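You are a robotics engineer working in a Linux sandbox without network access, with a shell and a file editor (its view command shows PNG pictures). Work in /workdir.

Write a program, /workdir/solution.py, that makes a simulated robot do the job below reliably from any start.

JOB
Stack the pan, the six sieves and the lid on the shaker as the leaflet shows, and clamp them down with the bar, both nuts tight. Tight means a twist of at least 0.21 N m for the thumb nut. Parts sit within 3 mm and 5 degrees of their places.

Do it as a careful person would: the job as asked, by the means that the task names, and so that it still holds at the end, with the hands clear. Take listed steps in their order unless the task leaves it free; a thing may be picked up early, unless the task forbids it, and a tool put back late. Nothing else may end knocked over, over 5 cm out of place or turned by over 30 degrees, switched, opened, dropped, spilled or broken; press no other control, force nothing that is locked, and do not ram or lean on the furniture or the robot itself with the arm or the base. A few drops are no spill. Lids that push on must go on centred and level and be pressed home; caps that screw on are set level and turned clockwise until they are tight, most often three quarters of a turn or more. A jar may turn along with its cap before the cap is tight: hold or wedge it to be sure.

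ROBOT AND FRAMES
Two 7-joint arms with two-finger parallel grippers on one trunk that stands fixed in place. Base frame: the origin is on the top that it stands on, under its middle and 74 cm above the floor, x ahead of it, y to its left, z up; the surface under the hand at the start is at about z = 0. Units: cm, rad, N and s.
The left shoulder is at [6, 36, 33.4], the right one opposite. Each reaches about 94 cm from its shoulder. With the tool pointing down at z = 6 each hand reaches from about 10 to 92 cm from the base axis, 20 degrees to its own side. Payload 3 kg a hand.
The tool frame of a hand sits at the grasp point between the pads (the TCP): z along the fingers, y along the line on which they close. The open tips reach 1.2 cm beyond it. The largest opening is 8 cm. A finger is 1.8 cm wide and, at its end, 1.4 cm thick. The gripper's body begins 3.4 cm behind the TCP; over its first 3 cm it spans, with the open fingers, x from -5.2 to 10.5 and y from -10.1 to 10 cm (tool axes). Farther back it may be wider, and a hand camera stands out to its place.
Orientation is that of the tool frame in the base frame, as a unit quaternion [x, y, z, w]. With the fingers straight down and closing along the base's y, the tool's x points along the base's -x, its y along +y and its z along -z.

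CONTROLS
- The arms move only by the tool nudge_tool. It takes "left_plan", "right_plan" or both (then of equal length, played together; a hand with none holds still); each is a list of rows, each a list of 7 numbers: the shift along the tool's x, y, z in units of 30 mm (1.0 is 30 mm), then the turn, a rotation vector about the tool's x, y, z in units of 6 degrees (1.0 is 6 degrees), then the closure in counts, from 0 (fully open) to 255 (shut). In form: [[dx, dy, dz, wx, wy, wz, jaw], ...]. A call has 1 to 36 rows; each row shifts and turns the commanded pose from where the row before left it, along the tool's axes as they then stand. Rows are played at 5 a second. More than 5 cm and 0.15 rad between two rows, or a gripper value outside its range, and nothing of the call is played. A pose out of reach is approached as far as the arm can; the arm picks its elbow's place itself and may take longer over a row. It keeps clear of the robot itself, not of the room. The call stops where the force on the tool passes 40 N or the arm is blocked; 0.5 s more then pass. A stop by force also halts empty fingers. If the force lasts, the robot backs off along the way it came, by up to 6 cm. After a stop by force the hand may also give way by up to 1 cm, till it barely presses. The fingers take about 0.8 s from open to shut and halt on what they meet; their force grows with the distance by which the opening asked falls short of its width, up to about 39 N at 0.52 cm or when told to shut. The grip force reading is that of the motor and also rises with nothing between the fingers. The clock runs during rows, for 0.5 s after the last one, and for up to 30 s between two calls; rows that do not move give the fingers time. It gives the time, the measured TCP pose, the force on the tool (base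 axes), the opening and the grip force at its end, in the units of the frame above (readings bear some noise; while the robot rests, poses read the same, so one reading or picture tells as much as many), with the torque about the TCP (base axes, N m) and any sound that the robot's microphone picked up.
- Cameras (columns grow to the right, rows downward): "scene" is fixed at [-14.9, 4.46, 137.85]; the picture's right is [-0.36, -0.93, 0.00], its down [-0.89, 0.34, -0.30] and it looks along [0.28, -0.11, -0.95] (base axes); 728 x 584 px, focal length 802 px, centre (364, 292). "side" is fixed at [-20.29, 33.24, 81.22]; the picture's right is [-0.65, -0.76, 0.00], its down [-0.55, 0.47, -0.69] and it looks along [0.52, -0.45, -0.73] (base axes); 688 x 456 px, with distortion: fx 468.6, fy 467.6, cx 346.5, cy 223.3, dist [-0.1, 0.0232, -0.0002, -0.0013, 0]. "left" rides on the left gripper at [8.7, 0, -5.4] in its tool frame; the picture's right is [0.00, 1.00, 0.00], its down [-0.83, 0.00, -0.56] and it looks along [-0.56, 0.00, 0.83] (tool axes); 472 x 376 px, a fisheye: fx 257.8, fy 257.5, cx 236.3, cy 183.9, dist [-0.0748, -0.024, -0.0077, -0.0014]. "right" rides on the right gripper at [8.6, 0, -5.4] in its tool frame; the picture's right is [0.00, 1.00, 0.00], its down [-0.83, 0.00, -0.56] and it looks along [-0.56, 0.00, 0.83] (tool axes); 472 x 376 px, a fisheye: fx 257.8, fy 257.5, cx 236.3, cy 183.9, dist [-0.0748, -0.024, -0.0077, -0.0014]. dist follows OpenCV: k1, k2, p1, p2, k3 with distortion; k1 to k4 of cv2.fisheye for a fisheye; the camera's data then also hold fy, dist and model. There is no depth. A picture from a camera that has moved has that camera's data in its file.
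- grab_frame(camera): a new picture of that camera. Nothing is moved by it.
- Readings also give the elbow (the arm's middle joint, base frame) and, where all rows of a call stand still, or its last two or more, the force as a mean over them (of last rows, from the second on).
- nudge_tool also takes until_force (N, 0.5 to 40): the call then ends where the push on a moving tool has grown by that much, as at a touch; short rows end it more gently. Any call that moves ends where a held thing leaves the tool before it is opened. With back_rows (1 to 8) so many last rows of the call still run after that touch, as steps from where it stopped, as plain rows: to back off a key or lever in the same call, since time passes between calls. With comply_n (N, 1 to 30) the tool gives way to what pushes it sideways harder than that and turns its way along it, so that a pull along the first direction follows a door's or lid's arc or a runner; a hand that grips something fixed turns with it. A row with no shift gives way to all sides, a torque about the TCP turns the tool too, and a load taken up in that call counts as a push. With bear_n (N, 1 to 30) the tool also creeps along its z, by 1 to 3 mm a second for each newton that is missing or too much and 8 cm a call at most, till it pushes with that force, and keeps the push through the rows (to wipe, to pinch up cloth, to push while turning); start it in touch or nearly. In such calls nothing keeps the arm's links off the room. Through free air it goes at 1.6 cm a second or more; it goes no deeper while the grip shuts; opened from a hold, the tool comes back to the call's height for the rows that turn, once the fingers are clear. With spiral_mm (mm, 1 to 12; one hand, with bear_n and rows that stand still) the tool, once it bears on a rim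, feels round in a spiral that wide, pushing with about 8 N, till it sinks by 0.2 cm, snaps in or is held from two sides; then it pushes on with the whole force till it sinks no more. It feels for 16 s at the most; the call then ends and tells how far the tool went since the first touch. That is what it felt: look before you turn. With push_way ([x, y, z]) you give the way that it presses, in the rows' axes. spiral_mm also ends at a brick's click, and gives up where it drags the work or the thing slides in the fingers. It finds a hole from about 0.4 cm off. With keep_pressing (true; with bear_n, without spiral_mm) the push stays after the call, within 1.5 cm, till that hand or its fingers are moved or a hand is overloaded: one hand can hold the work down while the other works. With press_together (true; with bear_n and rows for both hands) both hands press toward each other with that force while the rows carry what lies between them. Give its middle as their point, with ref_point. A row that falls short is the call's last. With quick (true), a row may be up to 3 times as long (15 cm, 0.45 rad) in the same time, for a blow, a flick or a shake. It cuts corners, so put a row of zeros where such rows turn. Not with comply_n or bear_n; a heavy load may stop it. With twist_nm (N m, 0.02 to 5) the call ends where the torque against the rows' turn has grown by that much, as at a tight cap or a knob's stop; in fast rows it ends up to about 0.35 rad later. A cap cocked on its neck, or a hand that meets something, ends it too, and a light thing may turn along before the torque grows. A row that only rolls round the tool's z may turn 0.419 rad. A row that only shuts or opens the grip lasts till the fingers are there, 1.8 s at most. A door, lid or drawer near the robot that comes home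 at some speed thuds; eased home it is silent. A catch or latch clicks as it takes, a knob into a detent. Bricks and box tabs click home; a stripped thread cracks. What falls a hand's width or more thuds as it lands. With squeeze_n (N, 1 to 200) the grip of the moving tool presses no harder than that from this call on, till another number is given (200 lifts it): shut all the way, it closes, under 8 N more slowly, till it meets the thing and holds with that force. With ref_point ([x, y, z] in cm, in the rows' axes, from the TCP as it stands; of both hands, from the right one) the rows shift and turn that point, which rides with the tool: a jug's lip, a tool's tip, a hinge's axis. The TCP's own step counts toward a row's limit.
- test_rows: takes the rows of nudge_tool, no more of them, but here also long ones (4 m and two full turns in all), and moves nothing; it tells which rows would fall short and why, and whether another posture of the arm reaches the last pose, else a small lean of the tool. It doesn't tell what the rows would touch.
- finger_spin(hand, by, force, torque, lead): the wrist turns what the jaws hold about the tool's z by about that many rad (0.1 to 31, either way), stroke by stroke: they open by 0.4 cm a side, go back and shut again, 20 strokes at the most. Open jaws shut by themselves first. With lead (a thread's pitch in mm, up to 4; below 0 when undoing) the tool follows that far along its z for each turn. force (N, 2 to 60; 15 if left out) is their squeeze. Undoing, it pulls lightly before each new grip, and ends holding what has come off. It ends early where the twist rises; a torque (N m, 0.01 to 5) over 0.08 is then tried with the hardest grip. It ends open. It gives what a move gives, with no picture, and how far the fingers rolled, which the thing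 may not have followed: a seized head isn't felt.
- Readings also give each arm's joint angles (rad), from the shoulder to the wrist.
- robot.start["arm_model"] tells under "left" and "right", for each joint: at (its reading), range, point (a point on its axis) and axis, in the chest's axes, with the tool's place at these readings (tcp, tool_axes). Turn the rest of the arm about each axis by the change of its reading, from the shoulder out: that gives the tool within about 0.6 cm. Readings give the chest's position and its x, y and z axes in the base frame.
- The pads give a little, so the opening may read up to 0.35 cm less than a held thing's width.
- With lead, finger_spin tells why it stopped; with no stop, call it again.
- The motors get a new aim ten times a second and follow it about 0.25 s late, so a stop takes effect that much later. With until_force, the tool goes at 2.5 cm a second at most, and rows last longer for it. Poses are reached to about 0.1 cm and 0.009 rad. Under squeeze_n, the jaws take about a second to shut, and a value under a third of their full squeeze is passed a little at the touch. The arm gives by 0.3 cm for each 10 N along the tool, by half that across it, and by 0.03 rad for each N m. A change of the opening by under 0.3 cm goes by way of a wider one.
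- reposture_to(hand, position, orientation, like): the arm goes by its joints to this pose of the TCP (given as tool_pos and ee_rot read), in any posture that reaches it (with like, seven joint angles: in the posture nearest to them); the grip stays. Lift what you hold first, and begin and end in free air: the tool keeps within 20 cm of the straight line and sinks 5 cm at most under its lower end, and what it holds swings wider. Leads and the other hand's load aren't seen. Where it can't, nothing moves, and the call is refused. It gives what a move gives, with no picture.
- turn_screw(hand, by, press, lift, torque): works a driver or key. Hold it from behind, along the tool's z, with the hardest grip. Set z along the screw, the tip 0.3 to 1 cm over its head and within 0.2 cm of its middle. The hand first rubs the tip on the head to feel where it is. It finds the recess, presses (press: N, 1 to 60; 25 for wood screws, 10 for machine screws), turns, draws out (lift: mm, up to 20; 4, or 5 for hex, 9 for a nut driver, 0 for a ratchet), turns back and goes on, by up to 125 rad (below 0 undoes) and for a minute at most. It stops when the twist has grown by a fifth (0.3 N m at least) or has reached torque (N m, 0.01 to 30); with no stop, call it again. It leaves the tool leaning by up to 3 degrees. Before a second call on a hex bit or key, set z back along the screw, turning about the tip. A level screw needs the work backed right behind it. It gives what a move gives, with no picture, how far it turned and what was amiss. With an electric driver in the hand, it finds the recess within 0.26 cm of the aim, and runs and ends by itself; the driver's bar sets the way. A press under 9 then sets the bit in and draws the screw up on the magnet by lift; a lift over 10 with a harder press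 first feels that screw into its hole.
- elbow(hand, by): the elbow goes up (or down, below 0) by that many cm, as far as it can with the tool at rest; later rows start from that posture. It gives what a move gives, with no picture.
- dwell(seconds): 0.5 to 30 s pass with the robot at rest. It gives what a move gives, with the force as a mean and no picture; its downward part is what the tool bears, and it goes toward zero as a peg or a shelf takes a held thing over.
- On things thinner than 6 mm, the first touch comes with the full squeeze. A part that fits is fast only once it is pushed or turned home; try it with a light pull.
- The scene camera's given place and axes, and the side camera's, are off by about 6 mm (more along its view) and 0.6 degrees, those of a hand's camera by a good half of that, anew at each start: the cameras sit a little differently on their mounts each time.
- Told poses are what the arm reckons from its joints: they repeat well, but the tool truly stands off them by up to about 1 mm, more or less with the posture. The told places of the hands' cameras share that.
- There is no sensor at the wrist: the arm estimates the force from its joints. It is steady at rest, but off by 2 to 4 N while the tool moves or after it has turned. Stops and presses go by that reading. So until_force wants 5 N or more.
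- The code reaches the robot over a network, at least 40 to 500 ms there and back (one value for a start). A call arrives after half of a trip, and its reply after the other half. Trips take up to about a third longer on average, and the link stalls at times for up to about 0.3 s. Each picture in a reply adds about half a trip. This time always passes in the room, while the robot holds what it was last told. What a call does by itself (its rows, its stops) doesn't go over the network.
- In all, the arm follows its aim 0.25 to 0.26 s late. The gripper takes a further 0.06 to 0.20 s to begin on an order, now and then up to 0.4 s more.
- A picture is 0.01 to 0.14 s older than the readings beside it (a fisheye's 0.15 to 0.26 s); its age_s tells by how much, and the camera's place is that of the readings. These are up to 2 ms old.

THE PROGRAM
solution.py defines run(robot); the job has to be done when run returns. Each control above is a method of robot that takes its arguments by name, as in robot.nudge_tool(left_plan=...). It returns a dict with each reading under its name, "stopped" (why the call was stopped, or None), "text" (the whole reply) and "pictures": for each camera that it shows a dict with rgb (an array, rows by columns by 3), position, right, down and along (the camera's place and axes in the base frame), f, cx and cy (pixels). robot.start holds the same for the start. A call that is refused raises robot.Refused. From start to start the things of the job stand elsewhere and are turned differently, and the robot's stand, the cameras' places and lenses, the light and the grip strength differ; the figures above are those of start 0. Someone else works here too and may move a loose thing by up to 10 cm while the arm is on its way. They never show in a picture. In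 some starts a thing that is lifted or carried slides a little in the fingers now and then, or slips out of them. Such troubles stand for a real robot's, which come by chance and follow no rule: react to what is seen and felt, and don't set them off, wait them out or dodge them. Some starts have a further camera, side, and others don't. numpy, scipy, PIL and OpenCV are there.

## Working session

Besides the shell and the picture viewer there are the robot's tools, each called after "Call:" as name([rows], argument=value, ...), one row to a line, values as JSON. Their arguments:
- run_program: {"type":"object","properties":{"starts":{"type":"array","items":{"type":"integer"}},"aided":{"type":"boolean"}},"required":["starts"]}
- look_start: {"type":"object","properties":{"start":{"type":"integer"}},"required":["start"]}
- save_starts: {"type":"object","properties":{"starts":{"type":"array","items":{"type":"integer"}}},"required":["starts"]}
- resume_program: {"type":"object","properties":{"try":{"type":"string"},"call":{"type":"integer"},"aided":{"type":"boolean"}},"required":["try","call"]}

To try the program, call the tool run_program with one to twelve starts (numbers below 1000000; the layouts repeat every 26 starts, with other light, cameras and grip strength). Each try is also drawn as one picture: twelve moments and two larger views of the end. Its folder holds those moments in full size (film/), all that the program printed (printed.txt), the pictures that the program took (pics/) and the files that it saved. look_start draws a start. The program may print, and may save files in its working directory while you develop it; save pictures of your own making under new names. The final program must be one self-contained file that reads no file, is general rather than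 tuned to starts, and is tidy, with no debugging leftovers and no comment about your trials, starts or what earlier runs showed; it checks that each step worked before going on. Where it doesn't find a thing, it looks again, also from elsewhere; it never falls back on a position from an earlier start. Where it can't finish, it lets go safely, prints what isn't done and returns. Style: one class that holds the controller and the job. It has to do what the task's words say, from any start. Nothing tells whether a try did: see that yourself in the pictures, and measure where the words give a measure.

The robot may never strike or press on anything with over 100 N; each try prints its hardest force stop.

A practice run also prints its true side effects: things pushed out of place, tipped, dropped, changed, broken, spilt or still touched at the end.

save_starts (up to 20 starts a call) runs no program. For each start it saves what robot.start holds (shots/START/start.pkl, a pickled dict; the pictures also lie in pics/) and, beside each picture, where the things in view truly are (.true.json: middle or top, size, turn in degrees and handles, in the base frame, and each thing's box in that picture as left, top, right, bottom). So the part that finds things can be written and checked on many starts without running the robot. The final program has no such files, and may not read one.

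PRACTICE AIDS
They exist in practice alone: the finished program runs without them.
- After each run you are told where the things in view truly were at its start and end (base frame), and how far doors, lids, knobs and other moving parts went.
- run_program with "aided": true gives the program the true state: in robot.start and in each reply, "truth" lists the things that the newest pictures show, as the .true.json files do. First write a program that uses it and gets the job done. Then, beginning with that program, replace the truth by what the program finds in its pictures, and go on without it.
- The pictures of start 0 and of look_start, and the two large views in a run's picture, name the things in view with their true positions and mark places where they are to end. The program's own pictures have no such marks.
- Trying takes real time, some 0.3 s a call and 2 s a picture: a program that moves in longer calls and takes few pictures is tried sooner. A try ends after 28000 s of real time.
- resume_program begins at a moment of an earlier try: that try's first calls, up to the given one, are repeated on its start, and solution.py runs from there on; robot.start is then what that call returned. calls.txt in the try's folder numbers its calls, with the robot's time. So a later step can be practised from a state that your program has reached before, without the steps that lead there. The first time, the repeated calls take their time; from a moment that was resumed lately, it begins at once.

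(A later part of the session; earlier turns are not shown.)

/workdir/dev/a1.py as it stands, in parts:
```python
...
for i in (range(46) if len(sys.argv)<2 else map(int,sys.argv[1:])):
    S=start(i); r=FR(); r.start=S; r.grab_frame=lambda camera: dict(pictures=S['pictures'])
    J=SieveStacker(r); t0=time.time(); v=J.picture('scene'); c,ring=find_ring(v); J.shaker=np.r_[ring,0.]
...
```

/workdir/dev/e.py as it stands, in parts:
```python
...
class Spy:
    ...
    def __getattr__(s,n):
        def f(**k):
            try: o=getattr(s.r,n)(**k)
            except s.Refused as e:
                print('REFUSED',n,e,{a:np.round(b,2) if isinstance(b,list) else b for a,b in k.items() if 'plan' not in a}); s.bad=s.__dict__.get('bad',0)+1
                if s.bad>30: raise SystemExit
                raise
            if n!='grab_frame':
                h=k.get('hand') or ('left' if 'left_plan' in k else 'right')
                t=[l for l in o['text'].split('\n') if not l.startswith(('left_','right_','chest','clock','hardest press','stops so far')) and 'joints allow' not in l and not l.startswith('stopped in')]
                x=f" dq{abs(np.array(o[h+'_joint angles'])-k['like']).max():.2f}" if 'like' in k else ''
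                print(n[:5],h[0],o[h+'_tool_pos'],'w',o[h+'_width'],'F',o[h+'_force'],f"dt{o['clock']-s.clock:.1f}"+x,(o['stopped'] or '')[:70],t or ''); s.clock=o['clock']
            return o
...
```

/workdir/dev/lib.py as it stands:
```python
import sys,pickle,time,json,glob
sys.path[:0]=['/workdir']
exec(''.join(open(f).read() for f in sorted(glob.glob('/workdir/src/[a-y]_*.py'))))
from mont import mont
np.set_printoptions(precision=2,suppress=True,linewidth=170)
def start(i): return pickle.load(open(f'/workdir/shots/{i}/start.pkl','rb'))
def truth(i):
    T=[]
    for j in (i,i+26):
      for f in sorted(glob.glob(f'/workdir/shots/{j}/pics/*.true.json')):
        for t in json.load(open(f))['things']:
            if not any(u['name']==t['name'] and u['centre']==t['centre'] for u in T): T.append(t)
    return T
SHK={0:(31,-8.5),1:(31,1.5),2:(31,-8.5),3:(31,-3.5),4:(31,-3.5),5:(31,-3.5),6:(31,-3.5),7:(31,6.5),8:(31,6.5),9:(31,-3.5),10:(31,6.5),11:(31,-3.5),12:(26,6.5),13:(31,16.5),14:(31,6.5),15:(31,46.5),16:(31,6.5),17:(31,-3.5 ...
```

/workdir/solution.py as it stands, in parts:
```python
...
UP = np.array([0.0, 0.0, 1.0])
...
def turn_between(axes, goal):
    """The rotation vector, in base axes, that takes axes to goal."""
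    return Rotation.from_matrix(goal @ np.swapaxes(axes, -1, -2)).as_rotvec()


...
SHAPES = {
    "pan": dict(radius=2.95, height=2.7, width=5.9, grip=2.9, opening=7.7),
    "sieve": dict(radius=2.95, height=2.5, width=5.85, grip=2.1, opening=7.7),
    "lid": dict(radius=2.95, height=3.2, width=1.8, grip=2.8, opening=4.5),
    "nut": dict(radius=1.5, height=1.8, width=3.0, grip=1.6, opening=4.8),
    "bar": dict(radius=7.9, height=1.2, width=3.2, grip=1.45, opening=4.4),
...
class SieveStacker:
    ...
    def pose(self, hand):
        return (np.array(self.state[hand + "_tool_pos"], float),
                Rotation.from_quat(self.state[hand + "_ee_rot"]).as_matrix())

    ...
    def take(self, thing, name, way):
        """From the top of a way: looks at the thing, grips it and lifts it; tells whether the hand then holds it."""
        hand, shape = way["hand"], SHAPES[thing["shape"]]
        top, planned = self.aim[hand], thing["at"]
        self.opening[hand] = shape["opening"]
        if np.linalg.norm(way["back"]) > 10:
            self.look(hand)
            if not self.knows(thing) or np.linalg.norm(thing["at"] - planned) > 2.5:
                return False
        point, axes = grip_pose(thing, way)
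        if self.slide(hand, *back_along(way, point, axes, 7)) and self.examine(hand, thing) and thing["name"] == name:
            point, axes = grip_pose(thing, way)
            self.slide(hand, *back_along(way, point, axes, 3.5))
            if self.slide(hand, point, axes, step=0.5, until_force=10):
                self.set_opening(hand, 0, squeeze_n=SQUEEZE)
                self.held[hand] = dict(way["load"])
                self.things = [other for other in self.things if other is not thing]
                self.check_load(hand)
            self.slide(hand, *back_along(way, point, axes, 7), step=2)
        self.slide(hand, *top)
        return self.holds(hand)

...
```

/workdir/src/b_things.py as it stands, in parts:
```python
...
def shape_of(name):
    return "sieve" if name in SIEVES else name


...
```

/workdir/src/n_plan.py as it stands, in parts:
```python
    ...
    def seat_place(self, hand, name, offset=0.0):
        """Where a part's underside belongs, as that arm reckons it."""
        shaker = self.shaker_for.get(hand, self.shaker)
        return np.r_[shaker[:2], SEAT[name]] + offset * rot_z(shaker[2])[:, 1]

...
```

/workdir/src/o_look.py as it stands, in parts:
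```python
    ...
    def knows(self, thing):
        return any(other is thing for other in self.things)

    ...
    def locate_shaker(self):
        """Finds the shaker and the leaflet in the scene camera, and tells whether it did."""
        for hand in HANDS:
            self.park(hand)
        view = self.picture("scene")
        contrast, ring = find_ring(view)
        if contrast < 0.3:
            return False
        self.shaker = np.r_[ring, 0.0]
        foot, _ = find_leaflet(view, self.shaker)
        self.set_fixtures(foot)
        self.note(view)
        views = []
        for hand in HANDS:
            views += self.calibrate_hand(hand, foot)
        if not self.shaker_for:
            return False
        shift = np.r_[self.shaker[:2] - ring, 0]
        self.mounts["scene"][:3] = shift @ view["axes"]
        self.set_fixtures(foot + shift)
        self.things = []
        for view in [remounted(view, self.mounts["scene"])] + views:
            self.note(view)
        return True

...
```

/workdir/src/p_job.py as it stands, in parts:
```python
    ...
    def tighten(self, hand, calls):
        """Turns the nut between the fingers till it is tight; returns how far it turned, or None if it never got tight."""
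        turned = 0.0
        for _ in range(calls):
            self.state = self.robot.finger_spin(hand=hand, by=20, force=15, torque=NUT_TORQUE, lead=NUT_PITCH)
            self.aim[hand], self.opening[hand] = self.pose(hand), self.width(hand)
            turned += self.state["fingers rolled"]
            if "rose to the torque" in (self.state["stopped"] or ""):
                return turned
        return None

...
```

```bash
cd /workdir/dev; cat ../mont.py; cat > a2.py <<'EOF'
from logs import *
ims=[]
for i in (1,8,20,23):
    ims.append(start(i)['pictures']['scene']['rgb'][:,:,::-1])
    print(i,[(t['name'],t['centre'],t['size']) for t in truth(i) if t['name'] not in ('catch pan','sieve lid','thumb nut') and 'sieve' not in t['name']])
cv2.imwrite('/workdir/v/a2.png',np.vstack([np.hstack(ims[:2]),np.hstack(ims[2:])]))
EOF
python a2.py
```

```text
import cv2, numpy as np, sys
def mont(files, cols, out, scale=1.0, labels=None):
    ims=[cv2.imread(f) if isinstance(f,str) else f for f in files]
    ims=[cv2.resize(i,None,fx=scale,fy=scale,interpolation=cv2.INTER_AREA if scale<1 else cv2.INTER_CUBIC) for i in ims]
    h=max(i.shape[0] for i in ims); w=max(i.shape[1] for i in ims)
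    rows=(len(ims)+cols-1)//cols
    M=np.zeros((rows*h,cols*w,3),np.uint8)
    for k,i in enumerate(ims):
        r,c=divmod(k,cols); M[r*h:r*h+i.shape[0],c*w:c*w+i.shape[1]]=i
        if labels: cv2.putText(M,str(labels[k]),(c*w+4,r*h+16),0,0.55,(0,255,255),1,cv2.LINE_AA)
    cv2.imwrite(out,M)
1 [('clamp bar', [12.7, 4.2, 0.6], [15.4, 3.2, 1.2]), ('leaflet', [61.9, 1.5, 13.3], [42.0, 19.3, 26.5]), ('iron powder tin', [65.0, -43.5, 4.5], [7.4, 7.4, 9.0])]
8 [('clamp bar', [35.0, 27.4, 1.5], [15.4, 3.2, 1.2]), ('leaflet', [60.8, 7.0, 13.3], [42.0, 19.3, 26.5]), ('iron powder tin', [65.0, -38.5, 4.5], [7.4, 7.4, 9.0]), ('bar rest', [28.0, 33.8, 0.7], [9.2, 5.0, 1.4])]
20 [('clamp bar', [40.1, 28.9, 2.0], [15.4, 3.2, 1.2]), ('leaflet', [61.9, 1.6, 13.3], [42.0, 19.3, 26.5]), ('bar rest', [40.1, 28.9, 0.7], [9.2, 5.0, 1.4])]
23 [('clamp bar', [43.5, 17.4, 2.0], [15.4, 3.2, 1.2]), ('leaflet', [61.8, -10.9, 13.3], [42.0, 19.3, 26.5]), ('bar rest', [43.5, 17.4, 0.7], [9.2, 5.0, 1.4])]
```

View /workdir/v/a2.png

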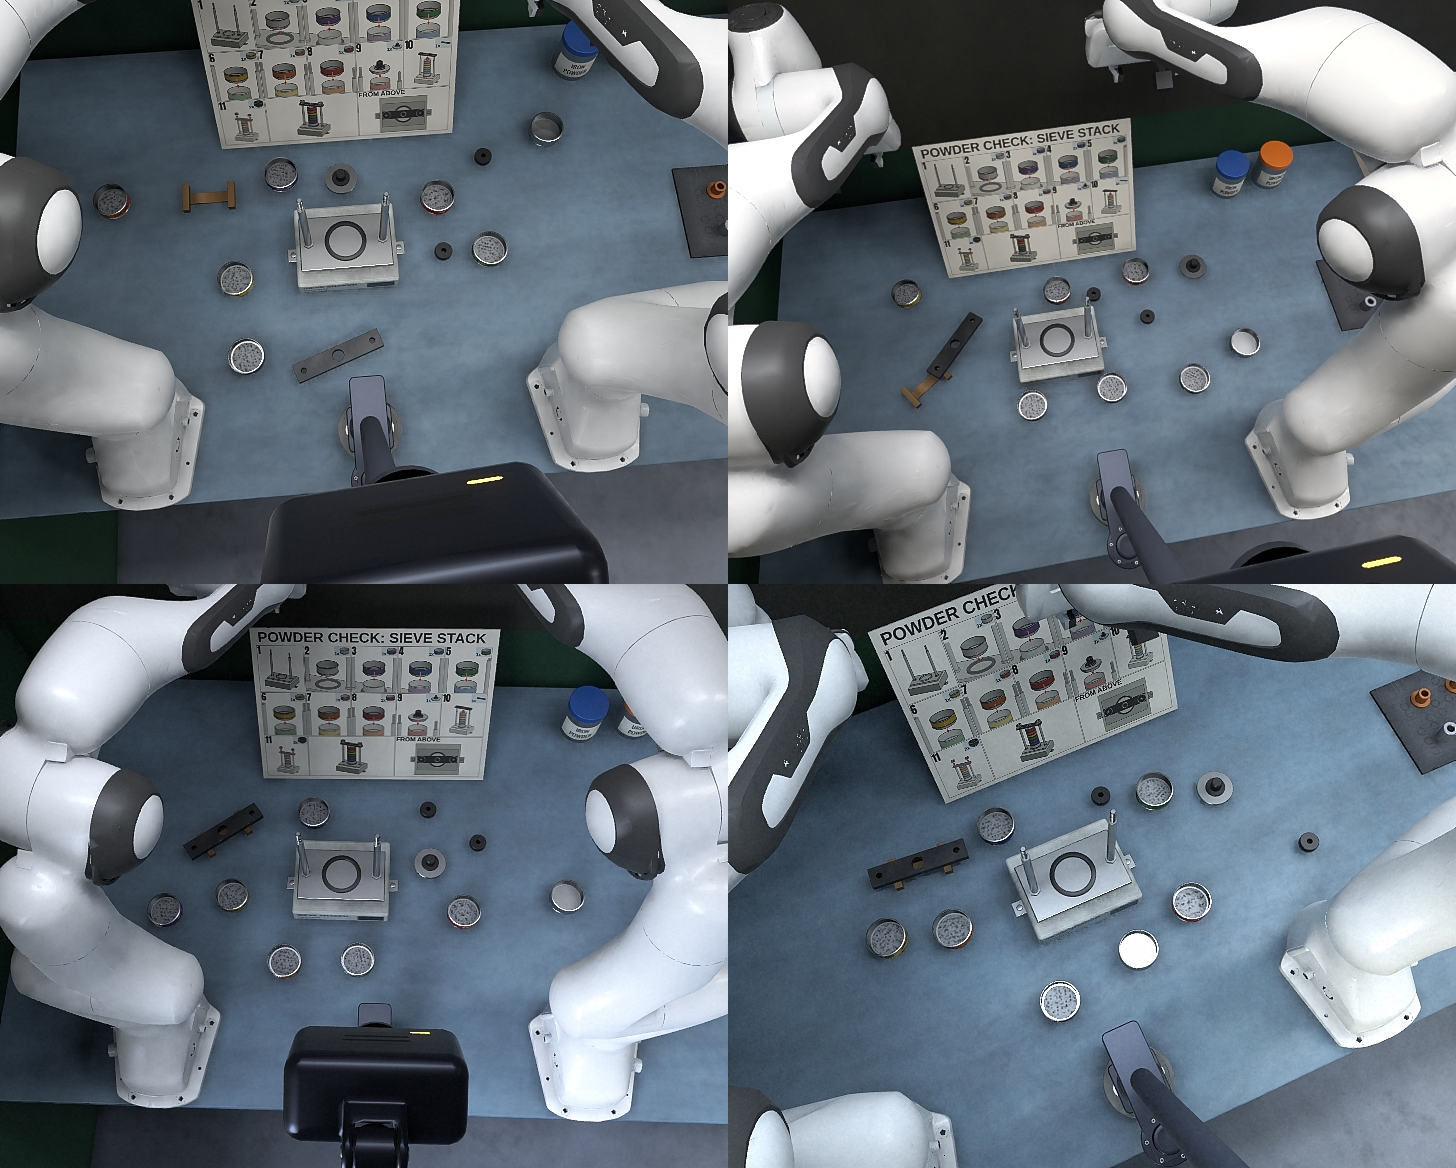

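```bash
cd /workdir/dev; cat > w.py <<'EOF'


# ======== DEV WRAPPER
import pickle, time, traceback, sys
np.set_printoptions(precision=2, suppress=True, linewidth=170)
LOG=[]; MOV=open('moves.txt','w'); KEY=[]
def say(*a): print(*a,file=MOV,flush=True)
def key(*a): say('!!',*a); print(*a)
class Spy:
    def __init__(s,r): s.r=r; s.start=r.start; s.Refused=r.Refused; s.clock=0; s.n=0; s.truth=None
    def __getattr__(s,n):
        def f(**k):
            s.n+=1
            try: o=getattr(s.r,n)(**k)
            except s.Refused as e:
                say(s.n,'REFUSED',n,e,{a:np.round(b,2) if isinstance(b,list) else b for a,b in k.items() if 'plan' not in a}); s.bad=s.__dict__.get('bad',0)+1
                if s.bad>200: raise SystemExit
                raise
            if n!='grab_frame':
                h=k.get('hand') or ('left' if 'left_plan' in k else 'right')
                t=[l for l in o['text'].split('\n') if not l.startswith(('left_','right_','chest','clock','hardest press','stops so far')) and 'joints allow' not in l and not l.startswith('stopped in')]
                x=f" dq{abs(np.array(o[h+'_joint angles'])-k['like']).max():.2f}" if 'like' in k else ''
                say(s.n,n[:5],h[0],o[h+'_tool_pos'],'w',o[h+'_width'],'F',o[h+'_force'],f"t{o['clock']:.0f} dt{o['clock']-s.clock:.1f}"+x,(o['stopped'] or '')[:90],t or ''); s.clock=o['clock']
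                if o['stopped'] and 'until_force' not in k and n!='finger_spin': key('STOP',s.n,n,o['stopped'][:90])
                if 'thud' in o['text']: key('SOUND',s.n,t)
            else: s.last=o
            return o
        return f
def brief(t): return f"{t.get('name') or '?'}{t['at'][:2].round(1)}"
def plain(d): return d and {k:v for k,v in d.items() if k!='thing'}
class Dev(SieveStacker):
    def picture(s,c):
        v=super().picture(c); r=s.robot.last; tag=sys._getframe(1).f_code.co_name
        if tag=='look': tag=sys._getframe(2).f_code.co_name
        LOG.append(dict(cam=c,tag=tag,call=s.robot.n,pic=r['pictures'][c],state={k:x for k,x in s.state.items() if k not in('pictures','truth')},truth=r.get('truth'),aim=dict(s.aim),held={h:plain(x) for h,x in s.held.items()},shaker=s.shaker,shaker_for=dict(s.shaker_for),mount=s.mounts[c].copy(),things=[dict(t) for t in s.things],placed=list(s.placed),opening=dict(s.opening)))
        say(s.robot.n,'PIC',len(LOG)-1,c,tag); return v
    def tru(s,name,at):
        T=[t for t in LOG[-1]['truth'] or [] if name in t['name'] and 'rest' not in t['name']]
        if not T: return ''
        t=min(T,key=lambda t:np.linalg.norm(t['centre']-at)); return f"TRUE-fit {(t['centre']-at).round(2)} tilt {t.get('tilt')}"
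    def note(s,v):
        a=list(s.things); super().note(v)
        say('   note +',[brief(t) for t in s.things if not any(t is u for u in a)],'-',[brief(t) for t in a if not s.knows(t)])
    def locate_shaker(s):
        o=super().locate_shaker(); say('SHAKER',o,s.shaker_for,s.mounts,[brief(t) for t in s.things]); return o
    def find(s,n):
        t=super().find(n); say('FIND',n,t and brief(t),t and t.get('votes'),t and t.get('misses')); return t
    def reach(s,w):
        t0=time.process_time(); w=super().reach(w); who=sys._getframe(1).f_code.co_name
        say('REACH',who,w and (w['hand'],w['point'],'lean',w.get('load') and round(np.degrees(w['load']['lean'])),w.get('direct'),w['back'],round(w['cost'],1)),f'cpu {time.process_time()-t0:.1f}')
        if not w and who!='calibrate_hand': key('NOREACH',who,s.robot.n)
        return w
    def examine(s,h,t):
        o=super().examine(h,t); say('EXAMINE',o,brief(t),t['at'],s.tru(t['name'] or 'sieve',t['at']+t['axes'][:,2]*SHAPES[t['shape']]['height']/2)); return o
    def take(s,t,w):
        n=t['name']; o=super().take(t,w); say('TAKE',n,o)
        if not o: key('NOTAKE',n,s.robot.n)
        return o
    def check_load(s,h,v):
        a=dict(s.held[h]); super().check_load(h,v); b=s.held[h]; tp,ta=s.pose(h)
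        say('LOAD match',round(b['match'],2),'slid',b['at']-a['at'],np.degrees(turn_between(a['axes'],b['axes'])),s.tru(b['thing']['name'],tp+ta@(b['at']+b['axes'][:,2]*SHAPES[b['shape']]['height']/2)))
        if abs(b['at']-a['at']).max()>0: key('SLID',b['thing']['name'],s.robot.n,b['at']-a['at'],np.degrees(turn_between(a['axes'],b['axes'])).round(0))
    def aim_at_seat(s,h,n,off,v):
        at=super().aim_at_seat(h,n,off,v); say('AIM',n,at,at-s.seat_place(h,n,off)); return at
    def feel_for_seat(s,h,p,c):
        n=s.robot.n; super().feel_for_seat(h,p,c); say('TOUCH',s.pose(h)[0]-p)
        if s.robot.n>n+2: key('FELT',s.robot.n,(s.robot.n-n)//3+1,s.pose(h)[0]-p)
    def inspect_seat(s,h,n,at,*a):
        p,ok=super().inspect_seat(h,n,at,*a)
        m=p and (p['at']-at,'tilt',round(np.degrees(np.arccos(min(p['axes'][2,2],1))),1),'match',round(p['match'],2))
        say('INSPECT',n,ok,m,s.tru(n,at+UP*SHAPES[shape_of(n)]['height']/2))
        if not ok: key('UNSEATED',n,s.robot.n,m)
        return p,ok
    def set_aside(s,h,*a):
        if s.held[h]: key('ASIDE',s.held[h]['thing']['name'],s.robot.n)
        return super().set_aside(h,*a)
    def tighten(s,*a):
        o=super().tighten(*a); key('TIGHT',o); return o
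def run(robot):
    J=Dev(Spy(robot)); t0=time.process_time()
    if PREP: PREP(J)
    try: J.run()
    except Exception: key(traceback.format_exc()[-1200:])
    finally:
        key('clock',round(J.state['clock']),'calls',J.robot.n,'pics',len(LOG),'cpu',round(time.process_time()-t0))
        pickle.dump(LOG,open('log.pkl','wb'))
PREP=None
EOF
cat > ../mk.sh <<'EOF'
#!/bin/bash
cd /workdir; cat src/[a-y]_*.py > solution.py
for f in "$@"; do cat dev/$f.py >> solution.py; done
python -c "import ast;ast.parse(open('/workdir/solution.py').read())"
EOF
chmod +x ../mk.sh; ../mk.sh w; du -sh ../runs; df -h /workdir | tail -1
```

```text
584M	../runs
/dev/vda        252G  2.3G   79G   3% /
```

Call:
run_program(starts=[4], aided=true)

```text
start 4: the program ran to its end; ended at 612 s after 287 calls; force stops 0; side effects: none; picture: runs/021_start4/film.png
truly, at the start (base frame, cm): catch pan middle [40.5, -22.8, 1.4], turned -67.0 degrees; purple sieve middle [17.9, 8.7, 1.3], turned 122.0 degrees; blue sieve middle [45.6, 5.3, 1.3], turned 78.0 degrees; green sieve middle [18.1, -25.4, 1.3], turned 36.0 degrees; yellow sieve middle [29.5, 22.2, 1.3], turned 144.0 degrees; orange sieve middle [7.2, 13.5, 1.3], turned -2.0 degrees; red sieve middle [29.5, -20.6, 1.3], turned 49.0 degrees; sieve lid middle [40.0, -40.1, 1.6], turned -123.0 degrees; clamp bar middle [49.7, 29.1, 0.6], turned -7.0 degrees; thumb nut middle [22.8, -32.7, 0.9], turned 2.0 degrees; thumb nut middle [52.6, -29.9, 0.9], turned 125.0 degrees; iron powder tin middle [65.0, -48.5, 4.5], turned -96.0 degrees; leaflet middle [61.9, -3.5, 13.3], turned -90.0 degrees
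truly, at the end (base frame, cm): catch pan middle [31.0, -3.6, 6.8], turned -76.0 degrees; purple sieve middle [31.0, -3.6, 8.9], turned 68.0 degrees; blue sieve middle [31.0, -3.6, 10.9], turned 24.0 degrees; green sieve middle [31.0, -3.6, 12.9], turned 75.0 degrees; yellow sieve middle [31.0, -3.6, 14.9], turned 168.0 degrees; orange sieve middle [31.0, -3.6, 16.9], turned 69.0 degrees; red sieve middle [31.1, -3.6, 18.9], turned 40.0 degrees; sieve lid middle [40.0, -40.1, 1.6], turned -123.0 degrees; clamp bar middle [49.7, 29.1, 0.6], turned -7.0 degrees; thumb nut middle [22.8, -32.7, 0.9], turned 2.0 degrees; thumb nut middle [52.6, -29.9, 0.9], turned 125.0 degrees
SLID pan 47 [0.13 0.   0.06] [-0.  0. -0.]
NOTAKE orange 172
NOTAKE orange 175
ASIDE orange 187
NOTAKE lid 250
Not done: not in place: lid, bar, nut, nut.
clock 612 calls 287 pics 71 cpu 93
```

```bash
cd /workdir/runs/021_start4; cut -c1-260 moves.txt | head -150
```

```text
1 repos l [19.66, 36.02, 73.3] w 8.0 F [0.1, 0.6, -0.4] t2 dt2.4 dq0.01  
2 repos r [19.72, -36.02, 73.33] w 8.0 F [2.0, -2.1, -0.2] t5 dt2.7 dq0.02  
3 PIC 0 scene locate_shaker
   note + ['lid[ 41.1 -39.9]', '?[19.2  8.9]', '?[30.9 22.4]', '?[ 8.6 13.7]', '?[ 30.7 -20.5]', '?[ 19.3 -25.2]', '?[47.   5.4]', '?[ 41.8 -22.8]', 'tin[ 66.  -48.5]', 'nut[ 53.9 -29.9]', 'nut[ 23.9 -32.5]', 'bar[51. 29.]', 'rest[44.2 20. ]'] - []
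4 repos l [49.7, 12.14, 48.59] w 8.0 F [-0.8, 1.0, -0.1] t10 dt4.9 dq0.01  
5 repos l [22.03, -3.54, 32.0] w 8.0 F [0.4, 0.2, -0.6] t12 dt2.1 dq0.03  
REACH calibrate_hand ('left', array([22.05, -3.5 , 32.  ]), 'lean', None, None, array([0., 0., 0.]), np.float64(2.7)) cpu 0.0
6 PIC 1 left calibrate_hand
7 repos l [28.96, -8.7, 32.91] w 8.0 F [-0.1, -0.8, -0.6] t17 dt4.8 dq0.07  
8 repos l [37.35, -12.33, 31.99] w 8.0 F [-0.4, -1.6, -0.1] t21 dt4.2 dq0.05  
REACH calibrate_hand ('left', array([ 37.35, -12.33,  32.  ]), 'lean', None, None, array([0., 0., 0.]), np.float64(3.0)) cpu 0.0
9 PIC 2 left calibrate_hand
10 repos l [42.47, -3.51, 32.03] w 8.0 F [-0.8, -2.4, 0.1] t24 dt3.0 dq0.06  
REACH calibrate_hand ('left', array([42.45, -3.5 , 32.  ]), 'lean', None, None, array([0., 0., 0.]), np.float64(2.5)) cpu 0.0
11 PIC 3 left calibrate_hand
12 repos l [37.34, 5.37, 31.93] w 8.0 F [0.3, -2.5, 0.5] t27 dt3.2 dq0.01  
REACH calibrate_hand ('left', array([37.35,  5.33, 32.  ]), 'lean', None, None, array([0., 0., 0.]), np.float64(2.5)) cpu 0.0
13 PIC 4 left calibrate_hand
14 repos l [30.82, -3.42, 31.01] w 8.0 F [1.2, -1.1, -0.1] t30 dt2.9 dq0.03  
REACH calibrate_hand ('left', array([30.87, -3.42,  8.4 ]), 'lean', None, None, array([ 0. ,  0. , 22.6]), np.float64(2.1)) cpu 0.1
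15 nudge l [30.85, -3.42, 20.41] w 7.01 F [-0.1, -1.7, -0.5] t32 dt1.7  
16 PIC 5 left calibrate_hand
17 nudge l [30.84, -3.42, 12.85] w 7.01 F [0.4, -0.8, 0.8] t34 dt2.3  
18 PIC 6 left calibrate_hand
19 nudge l [30.86, -3.4, 31.01] w 7.01 F [-1.0, -1.3, -0.8] t37 dt3.0  
20 repos l [49.63, 12.19, 48.57] w 7.01 F [-0.3, -1.5, -0.7] t40 dt2.9 dq0.01  
21 repos l [19.68, 35.96, 73.34] w 7.01 F [-0.3, -0.1, -1.2] t43 dt2.5 dq0.00  
22 repos r [20.63, -3.4, 31.97] w 8.0 F [1.5, -3.3, 1.1] t46 dt2.9 dq0.01  
REACH calibrate_hand ('right', array([20.67, -3.42, 32.  ]), 'lean', None, None, array([0., 0., 0.]), np.float64(2.7)) cpu 0.1
23 PIC 7 right calibrate_hand
24 repos r [30.83, -13.6, 31.95] w 8.0 F [-2.0, -1.8, 0.5] t50 dt4.5 dq0.01  
REACH calibrate_hand ('right', array([ 30.87, -13.62,  32.  ]), 'lean', None, None, array([0., 0., 0.]), np.float64(2.5)) cpu 0.0
25 PIC 8 right calibrate_hand
26 repos r [39.67, -8.49, 31.96] w 8.0 F [-2.3, -3.1, 0.3] t54 dt3.5 dq0.01  
REACH calibrate_hand ('right', array([39.7 , -8.52, 32.  ]), 'lean', None, None, array([0., 0., 0.]), np.float64(2.5)) cpu 0.1
27 PIC 9 right calibrate_hand
28 repos r [35.94, 5.42, 31.94] w 8.0 F [-0.9, -4.8, 0.5] t57 dt3.8 dq0.01  
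REACH calibrate_hand ('right', array([35.97,  5.41, 32.  ]), 'lean', None, None, array([0., 0., 0.]), np.float64(3.1)) cpu 0.1
29 PIC 10 right calibrate_hand
30 repos r [30.93, -3.44, 30.97] w 8.0 F [-1.6, -0.4, 0.4] t62 dt5.1 dq0.03  
REACH calibrate_hand ('right', array([30.92, -3.45,  8.4 ]), 'lean', None, None, array([ 0. ,  0. , 22.6]), np.float64(2.1)) cpu 0.1
31 nudge r [30.89, -3.5, 20.43] w 7.01 F [-0.8, -0.2, 0.5] t64 dt1.8  
32 PIC 11 right calibrate_hand
33 nudge r [30.93, -3.44, 12.95] w 7.01 F [-1.6, -0.6, 1.2] t66 dt2.2  
34 PIC 12 right calibrate_hand
35 nudge r [30.85, -3.51, 31.0] w 7.01 F [-1.3, -1.9, -1.6] t69 dt3.0  
   note + ['lid[ 39.7 -39.9]', '?[17.8  8.9]', '?[29.5 22.5]', '?[ 29.4 -20.5]', '?[ 7.2 13.8]', '?[ 17.9 -25.1]', '?[ 40.4 -22.7]', '?[45.6  5.5]', 'tin[ 64.5 -48.2]', 'nut[ 52.5 -29.8]', 'nut[ 22.5 -32.4]', 'bar[49.8 29.2]', 'rest[42.8 20.2]'] - []
   note + [] - []
   note + [] - []
   note + [] - []
   note + [] - []
   note + ['bar[ 21.8 -37.8]'] - []
   note + ['bar[ 37.  -41.2]'] - []
   note + [] - []
   note + [] - []
   note + [] - []
   note + [] - []
   note + [] - []
   note + [] - []
SHAKER True {'left': array([30.87, -3.44,  0.  ]), 'right': array([30.92, -3.46, -0.  ])} {'left': array([ 0.16, -0.13, -0.17,  0.  ,  0.  , -0.  ]), 'right': array([ 0.23, -0.16,  0.06,  0.  ,  0.01, -0.  ]), 'scene': array([-0.07,  1.36, -0.26,  0.  ,  0.  ,
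FIND pan pan[ 40.4 -22.9] {'pan': np.float64(39.02977949886931)} None
36 repos r [40.39, -22.91, 30.89] w 7.01 F [-0.2, -0.3, -0.8] t90 dt20.7 dq0.01  
REACH fetch ('right', array([ 40.37, -22.86,   2.9 ]), 'lean', 0, True, array([ 0.,  0., 28.]), np.float64(2.9)) cpu 0.4
37 PIC 13 right take
   note + [] - ['bar[ 21.8 -37.8]', 'bar[ 37.  -41.2]']
38 nudge r [40.32, -22.73, 9.9] w 7.71 F [-1.0, -1.3, 2.4] t94 dt4.4  
39 PIC 14 right examine
   note + ['nut[ 23.6 -32.5]', 'bar[50.   7.8]'] - []
EXAMINE True pan[ 40.4 -22.7] [ 40.42 -22.74   0.  ] TRUE-fit [ 0.08 -0.06  0.05] tilt 0
40 nudge r [40.41, -22.71, 6.41] w 7.71 F [-2.4, -1.2, 1.0] t98 dt3.6  
41 nudge r [40.41, -22.76, 2.85] w 7.71 F [-0.2, -1.0, -1.0] t101 dt2.6  
42 nudge r [40.39, -22.76, 2.86] w 5.86 F [-0.1, -0.9, -1.2] t102 dt1.7  
43 nudge r [40.38, -22.72, 9.9] w 5.86 F [0.1, -2.3, -2.2] t104 dt1.8  
44 nudge r [40.33, -22.92, 30.89] w 5.86 F [0.6, 1.2, -3.2] t106 dt2.3  
TAKE pan True
45 repos r [30.87, -3.4, 31.0] w 5.86 F [2.7, -0.7, -3.0] t109 dt2.9 dq0.02  
REACH seat ('right', array([30.91, -3.45,  8.36]), 'lean', None, None, array([ 0.  ,  0.  , 22.64]), np.float64(2.1)) cpu 0.1
46 nudge r [30.91, -3.49, 15.31] w 5.86 F [-0.4, 0.9, 0.9] t111 dt2.0  
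47 PIC 15 right seat
LOAD match 0.44 slid [0.13 0.   0.06] [-0.    0.22 -0.  ] TRUE-fit [0.01 0.   0.06] tilt 0
!! SLID pan 47 [0.13 0.   0.06] [-0.  0. -0.]
AIM pan [30.92 -3.48  5.5 ] [ 0.   -0.02  0.  ]
48 nudge r [30.87, -3.38, 9.68] w 5.86 F [1.2, 0.4, -1.2] t114 dt2.2  
49 nudge r [30.85, -3.39, 9.69] w 5.86 F [1.1, 0.2, -1.2] t115 dt1.1  
50 nudge r [30.87, -3.37, 8.36] w 5.86 F [-0.7, -1.4, 0.8] t118 dt3.5 stopped in row 12 (right hand): the force on the tool changed by as much as was asked; the 
TOUCH [ 0.03  0.   -0.06]
51 nudge r [30.86, -3.37, 8.36] w 7.07 F [-1.1, -1.4, 0.1] t120 dt1.6  
52 nudge r [30.82, -3.41, 15.33] w 7.07 F [0.3, 1.4, -1.6] t122 dt2.0  
53 nudge r [30.83, -3.49, 15.34] w 7.07 F [0.1, 2.1, -0.9] t123 dt1.3  
54 PIC 16 right inspect_seat
INSPECT pan True (array([ 0.12, -0.01, -0.06]), 'tilt', np.float64(1.6), 'match', 0.52) TRUE-fit [ 0.08 -0.02  0.05] tilt 0
55 nudge r [30.82, -3.49, 15.33] w 7.07 F [0.1, 2.2, -0.8] t125 dt2.0  
56 nudge r [30.89, -3.57, 31.04] w 7.07 F [-1.3, 1.0, -2.1] t127 dt2.1  
FIND purple purple[17.6  8.9] {'purple': np.float64(49.166835023518765)} None
57 repos r [17.61, 8.93, 30.07] w 7.07 F [0.6, 0.5, -0.2] t130 dt2.5 dq0.01  
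REACH fetch ('right', array([17.63,  8.93,  2.1 ]), 'lean', 0, True, array([ 0.,  0., 28.]), np.float64(2.9)) cpu 0.4
58 PIC 17 right take
   note + [] - []
59 nudge r [17.59, 8.85, 9.06] w 7.68 F [-0.3, 0.5, 0.4] t134 dt4.3  
60 PIC 18 right examine
   note + [] - []
EXAMINE True purple[17.7  8.7] [17.71  8.69  0.  ] TRUE-fit [0.19 0.01 0.05] tilt 0
61 nudge r [17.73, 8.66, 5.58] w 7.68 F [-1.9, -1.6, 0.6] t138 dt3.6  
62 nudge r [17.73, 8.67, 2.07] w 7.68 F [1.0, 1.9, 0.0] t140 dt2.4  
63 nudge r [17.74, 8.67, 2.08] w 5.79 F [0.7, 2.2, -0.2] t142 dt2.0  
64 nudge r [17.71, 8.59, 9.12] w 5.79 F [0.8, 1.9, -2.8] t144 dt1.8  
65 nudge r [17.67, 8.87, 30.07] w 5.79 F [1.4, 1.6, -2.3] t146 dt2.4  
TAKE purple True
66 repos r [30.91, -3.5, 31.03] w 5.79 F [2.0, 2.9, -0.9] t148 dt2.0 dq0.02  
REACH seat ('right', array([30.94, -3.49,  9.78]), 'lean', None, None, array([ 0.  ,  0.  , 21.22]), np.float64(1.9)) cpu 0.1
67 nudge r [30.95, -3.5, 16.82] w 5.79 F [0.7, 3.2, -1.0] t150 dt1.9  
68 PIC 19 right seat
LOAD match 0.55 slid [0. 0. 0.] [0. 0. 0.] TRUE-fit [ 0.06 -0.12  0.01] tilt 0
AIM purple [30.92 -3.57  7.7 ] [ 0.  -0.1  0. ]
69 nudge r [30.96, -3.54, 11.08] w 5.79 F [1.9, 1.3, 0.5] t152 dt2.2  
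70 nudge r [30.92, -3.57, 11.1] w 5.79 F [2.0, 1.6, 0.3] t154 dt1.2  
71 nudge r [30.95, -3.53, 9.77] w 5.79 F [-0.5, 0.5, 0.2] t157 dt3.4 stopped in row 12 (right hand): the force on the tool changed by as much as was asked; the 
TOUCH [ 0.01  0.06 -0.01]
72 nudge r [30.95, -3.59, 9.75] w 7.1 F [-1.1, 0.5, -0.8] t159 dt1.9  
73 nudge r [30.94, -3.64, 16.83] w 7.1 F [-0.7, -1.7, -4.4] t161 dt1.9  
74 nudge r [30.92, -3.54, 16.81] w 7.1 F [-1.0, -1.7, -3.0] t162 dt1.1  
75 PIC 20 right inspect_seat
INSPECT purple True (array([ 0.  , -0.  ,  0.04]), 'tilt', np.float64(0.8), 'match', 0.65) TRUE-fit [ 0.08 -0.03  0.05] tilt 0
76 nudge r [30.93, -3.55, 16.81] w 7.1 F [-1.1, -1.5, -2.8] t164 dt2.0  
77 nudge r [30.96, -3.6, 31.01] w 7.1 F [1.8, -0.2, -3.4] t166 dt1.9  
FIND blue blue[45.5  5.4] {'blue': np.float64(19.867092224487287)} None
78 repos r [19.7, -36.04, 73.36] w 7.1 F [2.2, -0.9, -2.9] t169 dt3.3 dq0.02  
79 repos l [42.15, 17.51, 54.99] w 7.01 F [-0.7, 0.2, -1.3] t171 dt2.3 dq0.03  
80 repos l [45.52, 5.37, 30.12] w 7.01 F [-1.0, 0.1, -1.2] t174 dt2.2 dq0.04  
REACH fetch ('left', array([45.52,  5.4 ,  2.1 ]), 'lean', 0, True, array([ 0.,  0., 28.]), np.float64(4.9)) cpu 0.3
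81 PIC 21 left take
   note + [] - []
82 nudge l [45.53, 5.29, 9.02] w 7.71 F [-1.2, 0.7, 0.4] t178 dt4.6  
83 PIC 22 left examine
   note + [] - []
EXAMINE True blue[45.6  5.2] [45.64  5.23  0.  ] TRUE-fit [-0.04  0.07  0.05] tilt 0
84 nudge l [45.61, 5.19, 5.57] w 7.71 F [-1.4, -0.2, -0.3] t182 dt3.7  
85 nudge l [45.61, 5.19, 2.06] w 7.71 F [1.0, -0.7, -0.8] t184 dt2.4  
86 nudge l [45.61, 5.18, 2.08] w 5.79 F [0.5, -0.8, 0.2] t186 dt1.8  
87 nudge l [45.6, 5.27, 9.1] w 5.79 F [1.8, -0.9, -2.4] t188 dt1.8  
88 nudge l [45.4, 5.28, 30.16] w 5.79 F [1.1, 1.0, -1.4] t190 dt2.4  
TAKE blue True
89 repos l [38.44, 0.21, 32.19] w 5.79 F [1.8, -0.3, -1.0] t193 dt2.5 dq0.01  
90 repos l [30.83, -3.44, 30.99] w 5.79 F [1.5, 0.3, -1.1] t195 dt2.3 dq0.01  
REACH seat ('left', array([30.85, -3.41, 11.78]), 'lean', None, None, array([ 0.  ,  0.  , 19.22]), np.float64(1.8)) cpu 0.1
91 nudge l [30.8, -3.37, 18.78] w 5.79 F [2.3, -0.9, 0.0] t197 dt1.8  
92 PIC 23 left seat
LOAD match 0.63 slid [0. 0. 0.] [0. 0. 0.] TRUE-fit [-0.02  0.1   0.05] tilt 0
AIM blue [31.  -3.7  9.7] [ 0.13 -0.26  0.  ]
93 nudge l [31.03, -3.64, 13.11] w 5.79 F [1.3, -0.5, -0.3] t199 dt2.4  
```

```bash
cd /workdir/runs/021_start4; grep -v -E '^[0-9]+ (nudge|repos)' moves.txt | cut -c1-220 | tail -n +80
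```

```text
LOAD match 0.63 slid [0. 0. 0.] [0. 0. 0.] TRUE-fit [-0.02  0.1   0.05] tilt 0
AIM blue [31.  -3.7  9.7] [ 0.13 -0.26  0.  ]
TOUCH [ 0.04  0.01 -0.02]
99 PIC 24 left inspect_seat
INSPECT blue True (array([-0.01,  0.03, -0.09]), 'tilt', np.float64(0.5), 'match', 0.73) TRUE-fit [-0.    0.1   0.05] tilt 0
FIND green green[ 18.1 -25.2] {'green': np.float64(60.68630475578778)} None
REACH fetch ('left', array([ 18.12, -25.17,   2.1 ]), 'lean', 0, True, array([ 0.,  0., 28.]), np.float64(3.4)) cpu 0.3
103 PIC 25 left take
   note + [] - ['nut[ 23.6 -32.5]']
105 PIC 26 left examine
   note + ['bar[  0.2 -29. ]'] - []
EXAMINE True green[ 17.9 -25.3] [ 17.88 -25.26   0.  ] TRUE-fit [ 0.22 -0.14  0.05] tilt 0
TAKE green True
REACH seat ('left', array([30.86, -3.45, 13.82]), 'lean', None, None, array([ 0.  ,  0.  , 17.18]), np.float64(1.8)) cpu 0.1
113 PIC 27 left seat
LOAD match 0.56 slid [0. 0. 0.] [0. 0. 0.] TRUE-fit [0.03 0.03 0.01] tilt 0
AIM green [30.88 -3.64 11.7 ] [ 0.01 -0.2   0.  ]
TOUCH [ 0.02 -0.04 -0.02]
120 PIC 28 left inspect_seat
INSPECT green True (array([-0.03,  0.03, -0.04]), 'tilt', np.float64(1.3), 'match', 0.55) TRUE-fit [0.12 0.04 0.05] tilt 0
REACH look_at ('left', array([41.73, 22.19, 18.  ]), 'lean', None, None, array([0., 0., 0.]), np.float64(2.4)) cpu 0.2
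124 PIC 29 left look_at
   note + [] - []
REACH look_at ('left', array([40.17, 28.64, 30.  ]), 'lean', None, None, array([0., 0., 0.]), np.float64(2.4)) cpu 0.2
126 PIC 30 left look_at
   note + [] - []
129 PIC 31 scene searches
   note + [] - []
130 PIC 32 left searches
   note + [] - []
131 PIC 33 right searches
   note + [] - []
REACH look_at ('right', array([26.82, 17.86, 18.  ]), 'lean', None, None, array([0., 0., 0.]), np.float64(2.5)) cpu 0.2
134 PIC 34 right look_at
   note + [] - []
REACH look_at ('left', array([40.34, 28.54, 30.  ]), 'lean', None, None, array([0., 0., 0.]), np.float64(2.6)) cpu 0.2
139 PIC 35 left look_at
   note + [] - []
FIND yellow yellow[29.5 22.3] {'yellow': np.float64(38.96211333003349), 'pan': np.float64(14.590276117000716)} None
REACH fetch ('right', array([29.48, 22.27,  2.1 ]), 'lean', 0, True, array([ 0.,  0., 28.]), np.float64(3.1)) cpu 0.4
143 PIC 36 right take
   note + [] - []
145 PIC 37 right examine
   note + [] - []
EXAMINE True yellow[29.5 22.3] [29.52 22.25  0.  ] TRUE-fit [-0.02 -0.05  0.05] tilt 0
TAKE yellow True
REACH seat ('right', array([30.94, -3.44, 15.79]), 'lean', None, None, array([ 0.  ,  0.  , 15.21]), np.float64(1.7)) cpu 0.1
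153 PIC 38 right seat
LOAD match 0.69 slid [0. 0. 0.] [0. 0. 0.] TRUE-fit [-0.   -0.11  0.06] tilt 0
AIM yellow [31.02 -3.52 13.7 ] [ 0.11 -0.06  0.  ]
TOUCH [0.1  0.   0.01]
160 PIC 39 right inspect_seat
INSPECT yellow True (array([-0.02,  0.01, -0.02]), 'tilt', np.float64(0.3), 'match', 0.78) TRUE-fit [-0.02 -0.08  0.05] tilt 0
FIND orange orange[ 7.  13.5] {'orange': np.float64(85.93563449231367), 'pan': np.float64(4.778904523178899)} None
REACH fetch ('right', array([ 6.97, 13.55,  2.1 ]), 'lean', 0, True, array([ 0.,  0., 16.]), np.float64(4.5)) cpu 0.4
166 PIC 40 right take
   note + [] - []
168 PIC 41 right examine
   note + [] - []
EXAMINE True orange[ 7.2 13.4] [ 7.17 13.39  0.  ] TRUE-fit [0.03 0.11 0.05] tilt 0
TAKE orange False
!! NOTAKE orange 172
FIND orange orange[ 7.2 13.4] {'orange': np.float64(97.92017334512362), 'pan': np.float64(4.778904523178899)} 1
REACH fetch ('right', array([ 7.17, 13.39,  2.1 ]), 'lean', 0, True, array([ 0.,  0., 28.]), np.float64(4.5)) cpu 0.2
175 PIC 42 right take
   note + ['?[ 1.9 12.4]', 'bar[-0.6 28.2]'] - ['orange[ 7.2 13.4]']
TAKE orange False
!! NOTAKE orange 175
REACH look_at ('right', array([14.3 , 12.43, 18.  ]), 'lean', None, None, array([0., 0., 0.]), np.float64(2.6)) cpu 0.1
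179 PIC 43 right look_at
   note + [] - []
FIND orange orange[ 1.9 12.6] {'orange': 8} None
REACH fetch ('right', array([ 1.89, 12.63,  2.1 ]), 'lean', -22, False, array([0., 0., 8.]), np.float64(3.5)) cpu 1.2
182 PIC 44 right examine
   note + [] - []
EXAMINE True orange[ 2.1 12.6] [ 2.08 12.64  0.  ] TRUE-fit [ 0.02 -0.04  0.05] tilt 0
TAKE orange True
!! ASIDE orange 187
188 REFUSED reposture_to it found no way there; nothing moved {'hand': 'right', 'position': array([24.37, 12.41, 28.  ]), 'like': array([ 0.75, -0.03,  0.45,  2.24,  0.02,  0.93, -1.95]), 'orientation': array([ 1.,  0., 
REACH set_aside ('right', array([ 40.88, -23.42,   2.12]), 'lean', None, None, array([ 0.,  0., 28.]), np.float64(0.7)) cpu 0.4
193 PIC 45 right set_aside
   note + [] - []
LOAD match 0.55 slid [0. 0. 0.] [0. 0. 0.] TRUE-fit [-0.07  0.02 -0.06] tilt 0
FIND orange orange[ 40.9 -23.4] {'orange': np.float64(12.66348691151584)} 0
REACH fetch ('right', array([ 40.87, -23.42,   2.1 ]), 'lean', 0, True, array([ 0.,  0., 28.]), np.float64(2.4)) cpu 0.2
200 PIC 46 right take
   note + [] - []
202 PIC 47 right examine
   note + [] - []
EXAMINE True orange[ 40.9 -23.5] [ 40.92 -23.46   0.  ] TRUE-fit [-0.02  0.06  0.05] tilt 0
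TAKE orange True
REACH seat ('right', array([30.94, -3.44, 17.84]), 'lean', None, None, array([ 0.  ,  0.  , 13.16]), np.float64(1.7)) cpu 0.1
210 PIC 48 right seat
LOAD match 0.66 slid [0. 0. 0.] [0. 0. 0.] TRUE-fit [ 0.01 -0.05 -0.06] tilt 0
AIM orange [31.01 -3.53 15.7 ] [ 0.1  -0.07  0.  ]
TOUCH [0.07 0.04 0.02]
217 PIC 49 right inspect_seat
INSPECT orange True (array([ 0.05,  0.02, -0.06]), 'tilt', np.float64(0.4), 'match', 0.78) TRUE-fit [-0.01 -0.07 -0.05] tilt 0
FIND red red[ 29.4 -20.7] {'red': np.float64(38.26938734911518)} None
REACH fetch ('left', array([ 29.44, -20.68,   2.1 ]), 'lean', 0, True, array([ 0.,  0., 28.]), np.float64(3.6)) cpu 0.7
223 PIC 50 left take
   note + [] - []
225 PIC 51 left examine
   note + [] - []
EXAMINE True red[ 29.4 -20.6] [ 29.4  -20.64   0.  ] TRUE-fit [0.1  0.04 0.05] tilt 0
TAKE red True
REACH seat ('left', array([30.85, -3.41, 19.77]), 'lean', None, None, array([ 0.  ,  0.  , 11.23]), np.float64(1.3)) cpu 0.1
233 PIC 52 left seat
LOAD match 0.66 slid [0. 0. 0.] [0. 0. 0.] TRUE-fit [ 0.03 -0.01  0.03] tilt 0
AIM red [31.  -3.6 17.7] [ 0.13 -0.16  0.  ]
TOUCH [ 0.02 -0.02  0.  ]
240 PIC 53 left inspect_seat
INSPECT red True (array([ 0.02, -0.09, -0.09]), 'tilt', np.float64(0.4), 'match', 0.77) TRUE-fit [ 0.1   0.   -0.05] tilt 0
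FIND lid lid[ 39.8 -39.9] {} None
REACH fetch ('right', array([ 39.76, -39.9 ,   2.8 ]), 'lean', 0, True, array([ 0.,  0., 28.]), np.float64(2.6)) cpu 0.4
247 PIC 54 right take
   note + [] - []
249 PIC 55 right examine
   note + [] - []
EXAMINE False pan[ 39.3 -39.2] [ 39.33 -39.25   0.  ] TRUE-fit [-8.33 35.65  5.45] tilt 0
TAKE lid False
!! NOTAKE lid 250
253 PIC 56 scene searches
   note + [] - []
254 PIC 57 left searches
   note + [] - []
255 PIC 58 right searches
   note + [] - []
REACH look_at ('right', array([ 28.93, -27.69,  40.  ]), 'lean', None, None, array([0., 0., 0.]), np.float64(3.0)) cpu 0.1
258 PIC 59 right look_at
   note + [] - []
REACH look_at ('right', array([ 41.73, -24.69,  30.  ]), 'lean', None, None, array([0., 0., 0.]), np.float64(2.3)) cpu 0.1
260 PIC 60 right look_at
   note + [] - []
REACH look_at ('right', array([ 46.6 , -29.28,  30.  ]), 'lean', None, None, array([0., 0., 0.]), np.float64(2.2)) cpu 0.1
262 PIC 61 right look_at
   note + [] - []
REACH look_at ('right', array([19.14,  0.72, 30.  ]), 'lean', None, None, array([0., 0., 0.]), np.float64(2.5)) cpu 0.1
264 PIC 62 right look_at
   note + [] - []
REACH look_at ('right', array([30.87, -0.96, 30.  ]), 'lean', None, None, array([0., 0., 0.]), np.float64(2.4)) cpu 0.1
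266 PIC 63 right look_at
   note + [] - []
REACH look_at ('right', array([46.6 ,  0.72, 30.  ]), 'lean', None, None, array([0., 0., 0.]), np.float64(2.3)) cpu 0.2
268 PIC 64 right look_at
   note + [] - []
REACH look_at ('left', array([ 23.73, -37.15,  30.  ]), 'lean', None, None, array([0., 0., 0.]), np.float64(3.2)) cpu 0.1
272 PIC 65 left look_at
   note + [] - []
REACH look_at ('right', array([ 37.14, -54.28,  30.  ]), 'lean', None, None, array([0., 0., 0.]), np.float64(2.6)) cpu 0.2
276 PIC 66 right look_at
   note + [] - []
REACH look_at ('right', array([ 42.01, -49.69,  30.  ]), 'lean', None, None, array([0., 0., 0.]), np.float64(2.2)) cpu 0.1
278 PIC 67 right look_at
   note + [] - []
REACH look_at ('right', array([23.73, 30.31, 30.  ]), 'lean', None, None, array([0., 0., 0.]), np.float64(2.6)) cpu 0.1
281 PIC 68 right look_at
   note + [] - []
REACH look_at ('right', array([37.14, 25.72, 30.  ]), 'lean', None, None, array([0., 0., 0.]), np.float64(2.3)) cpu 0.1
283 PIC 69 right look_at
   note + [] - []
REACH look_at ('right', array([46.6 , 25.72, 30.  ]), 'lean', None, None, array([0., 0., 0.]), np.float64(2.3)) cpu 0.1
285 PIC 70 right look_at
   note + [] - []
FIND lid None None None
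!! clock 612 calls 287 pics 71 cpu 93
```

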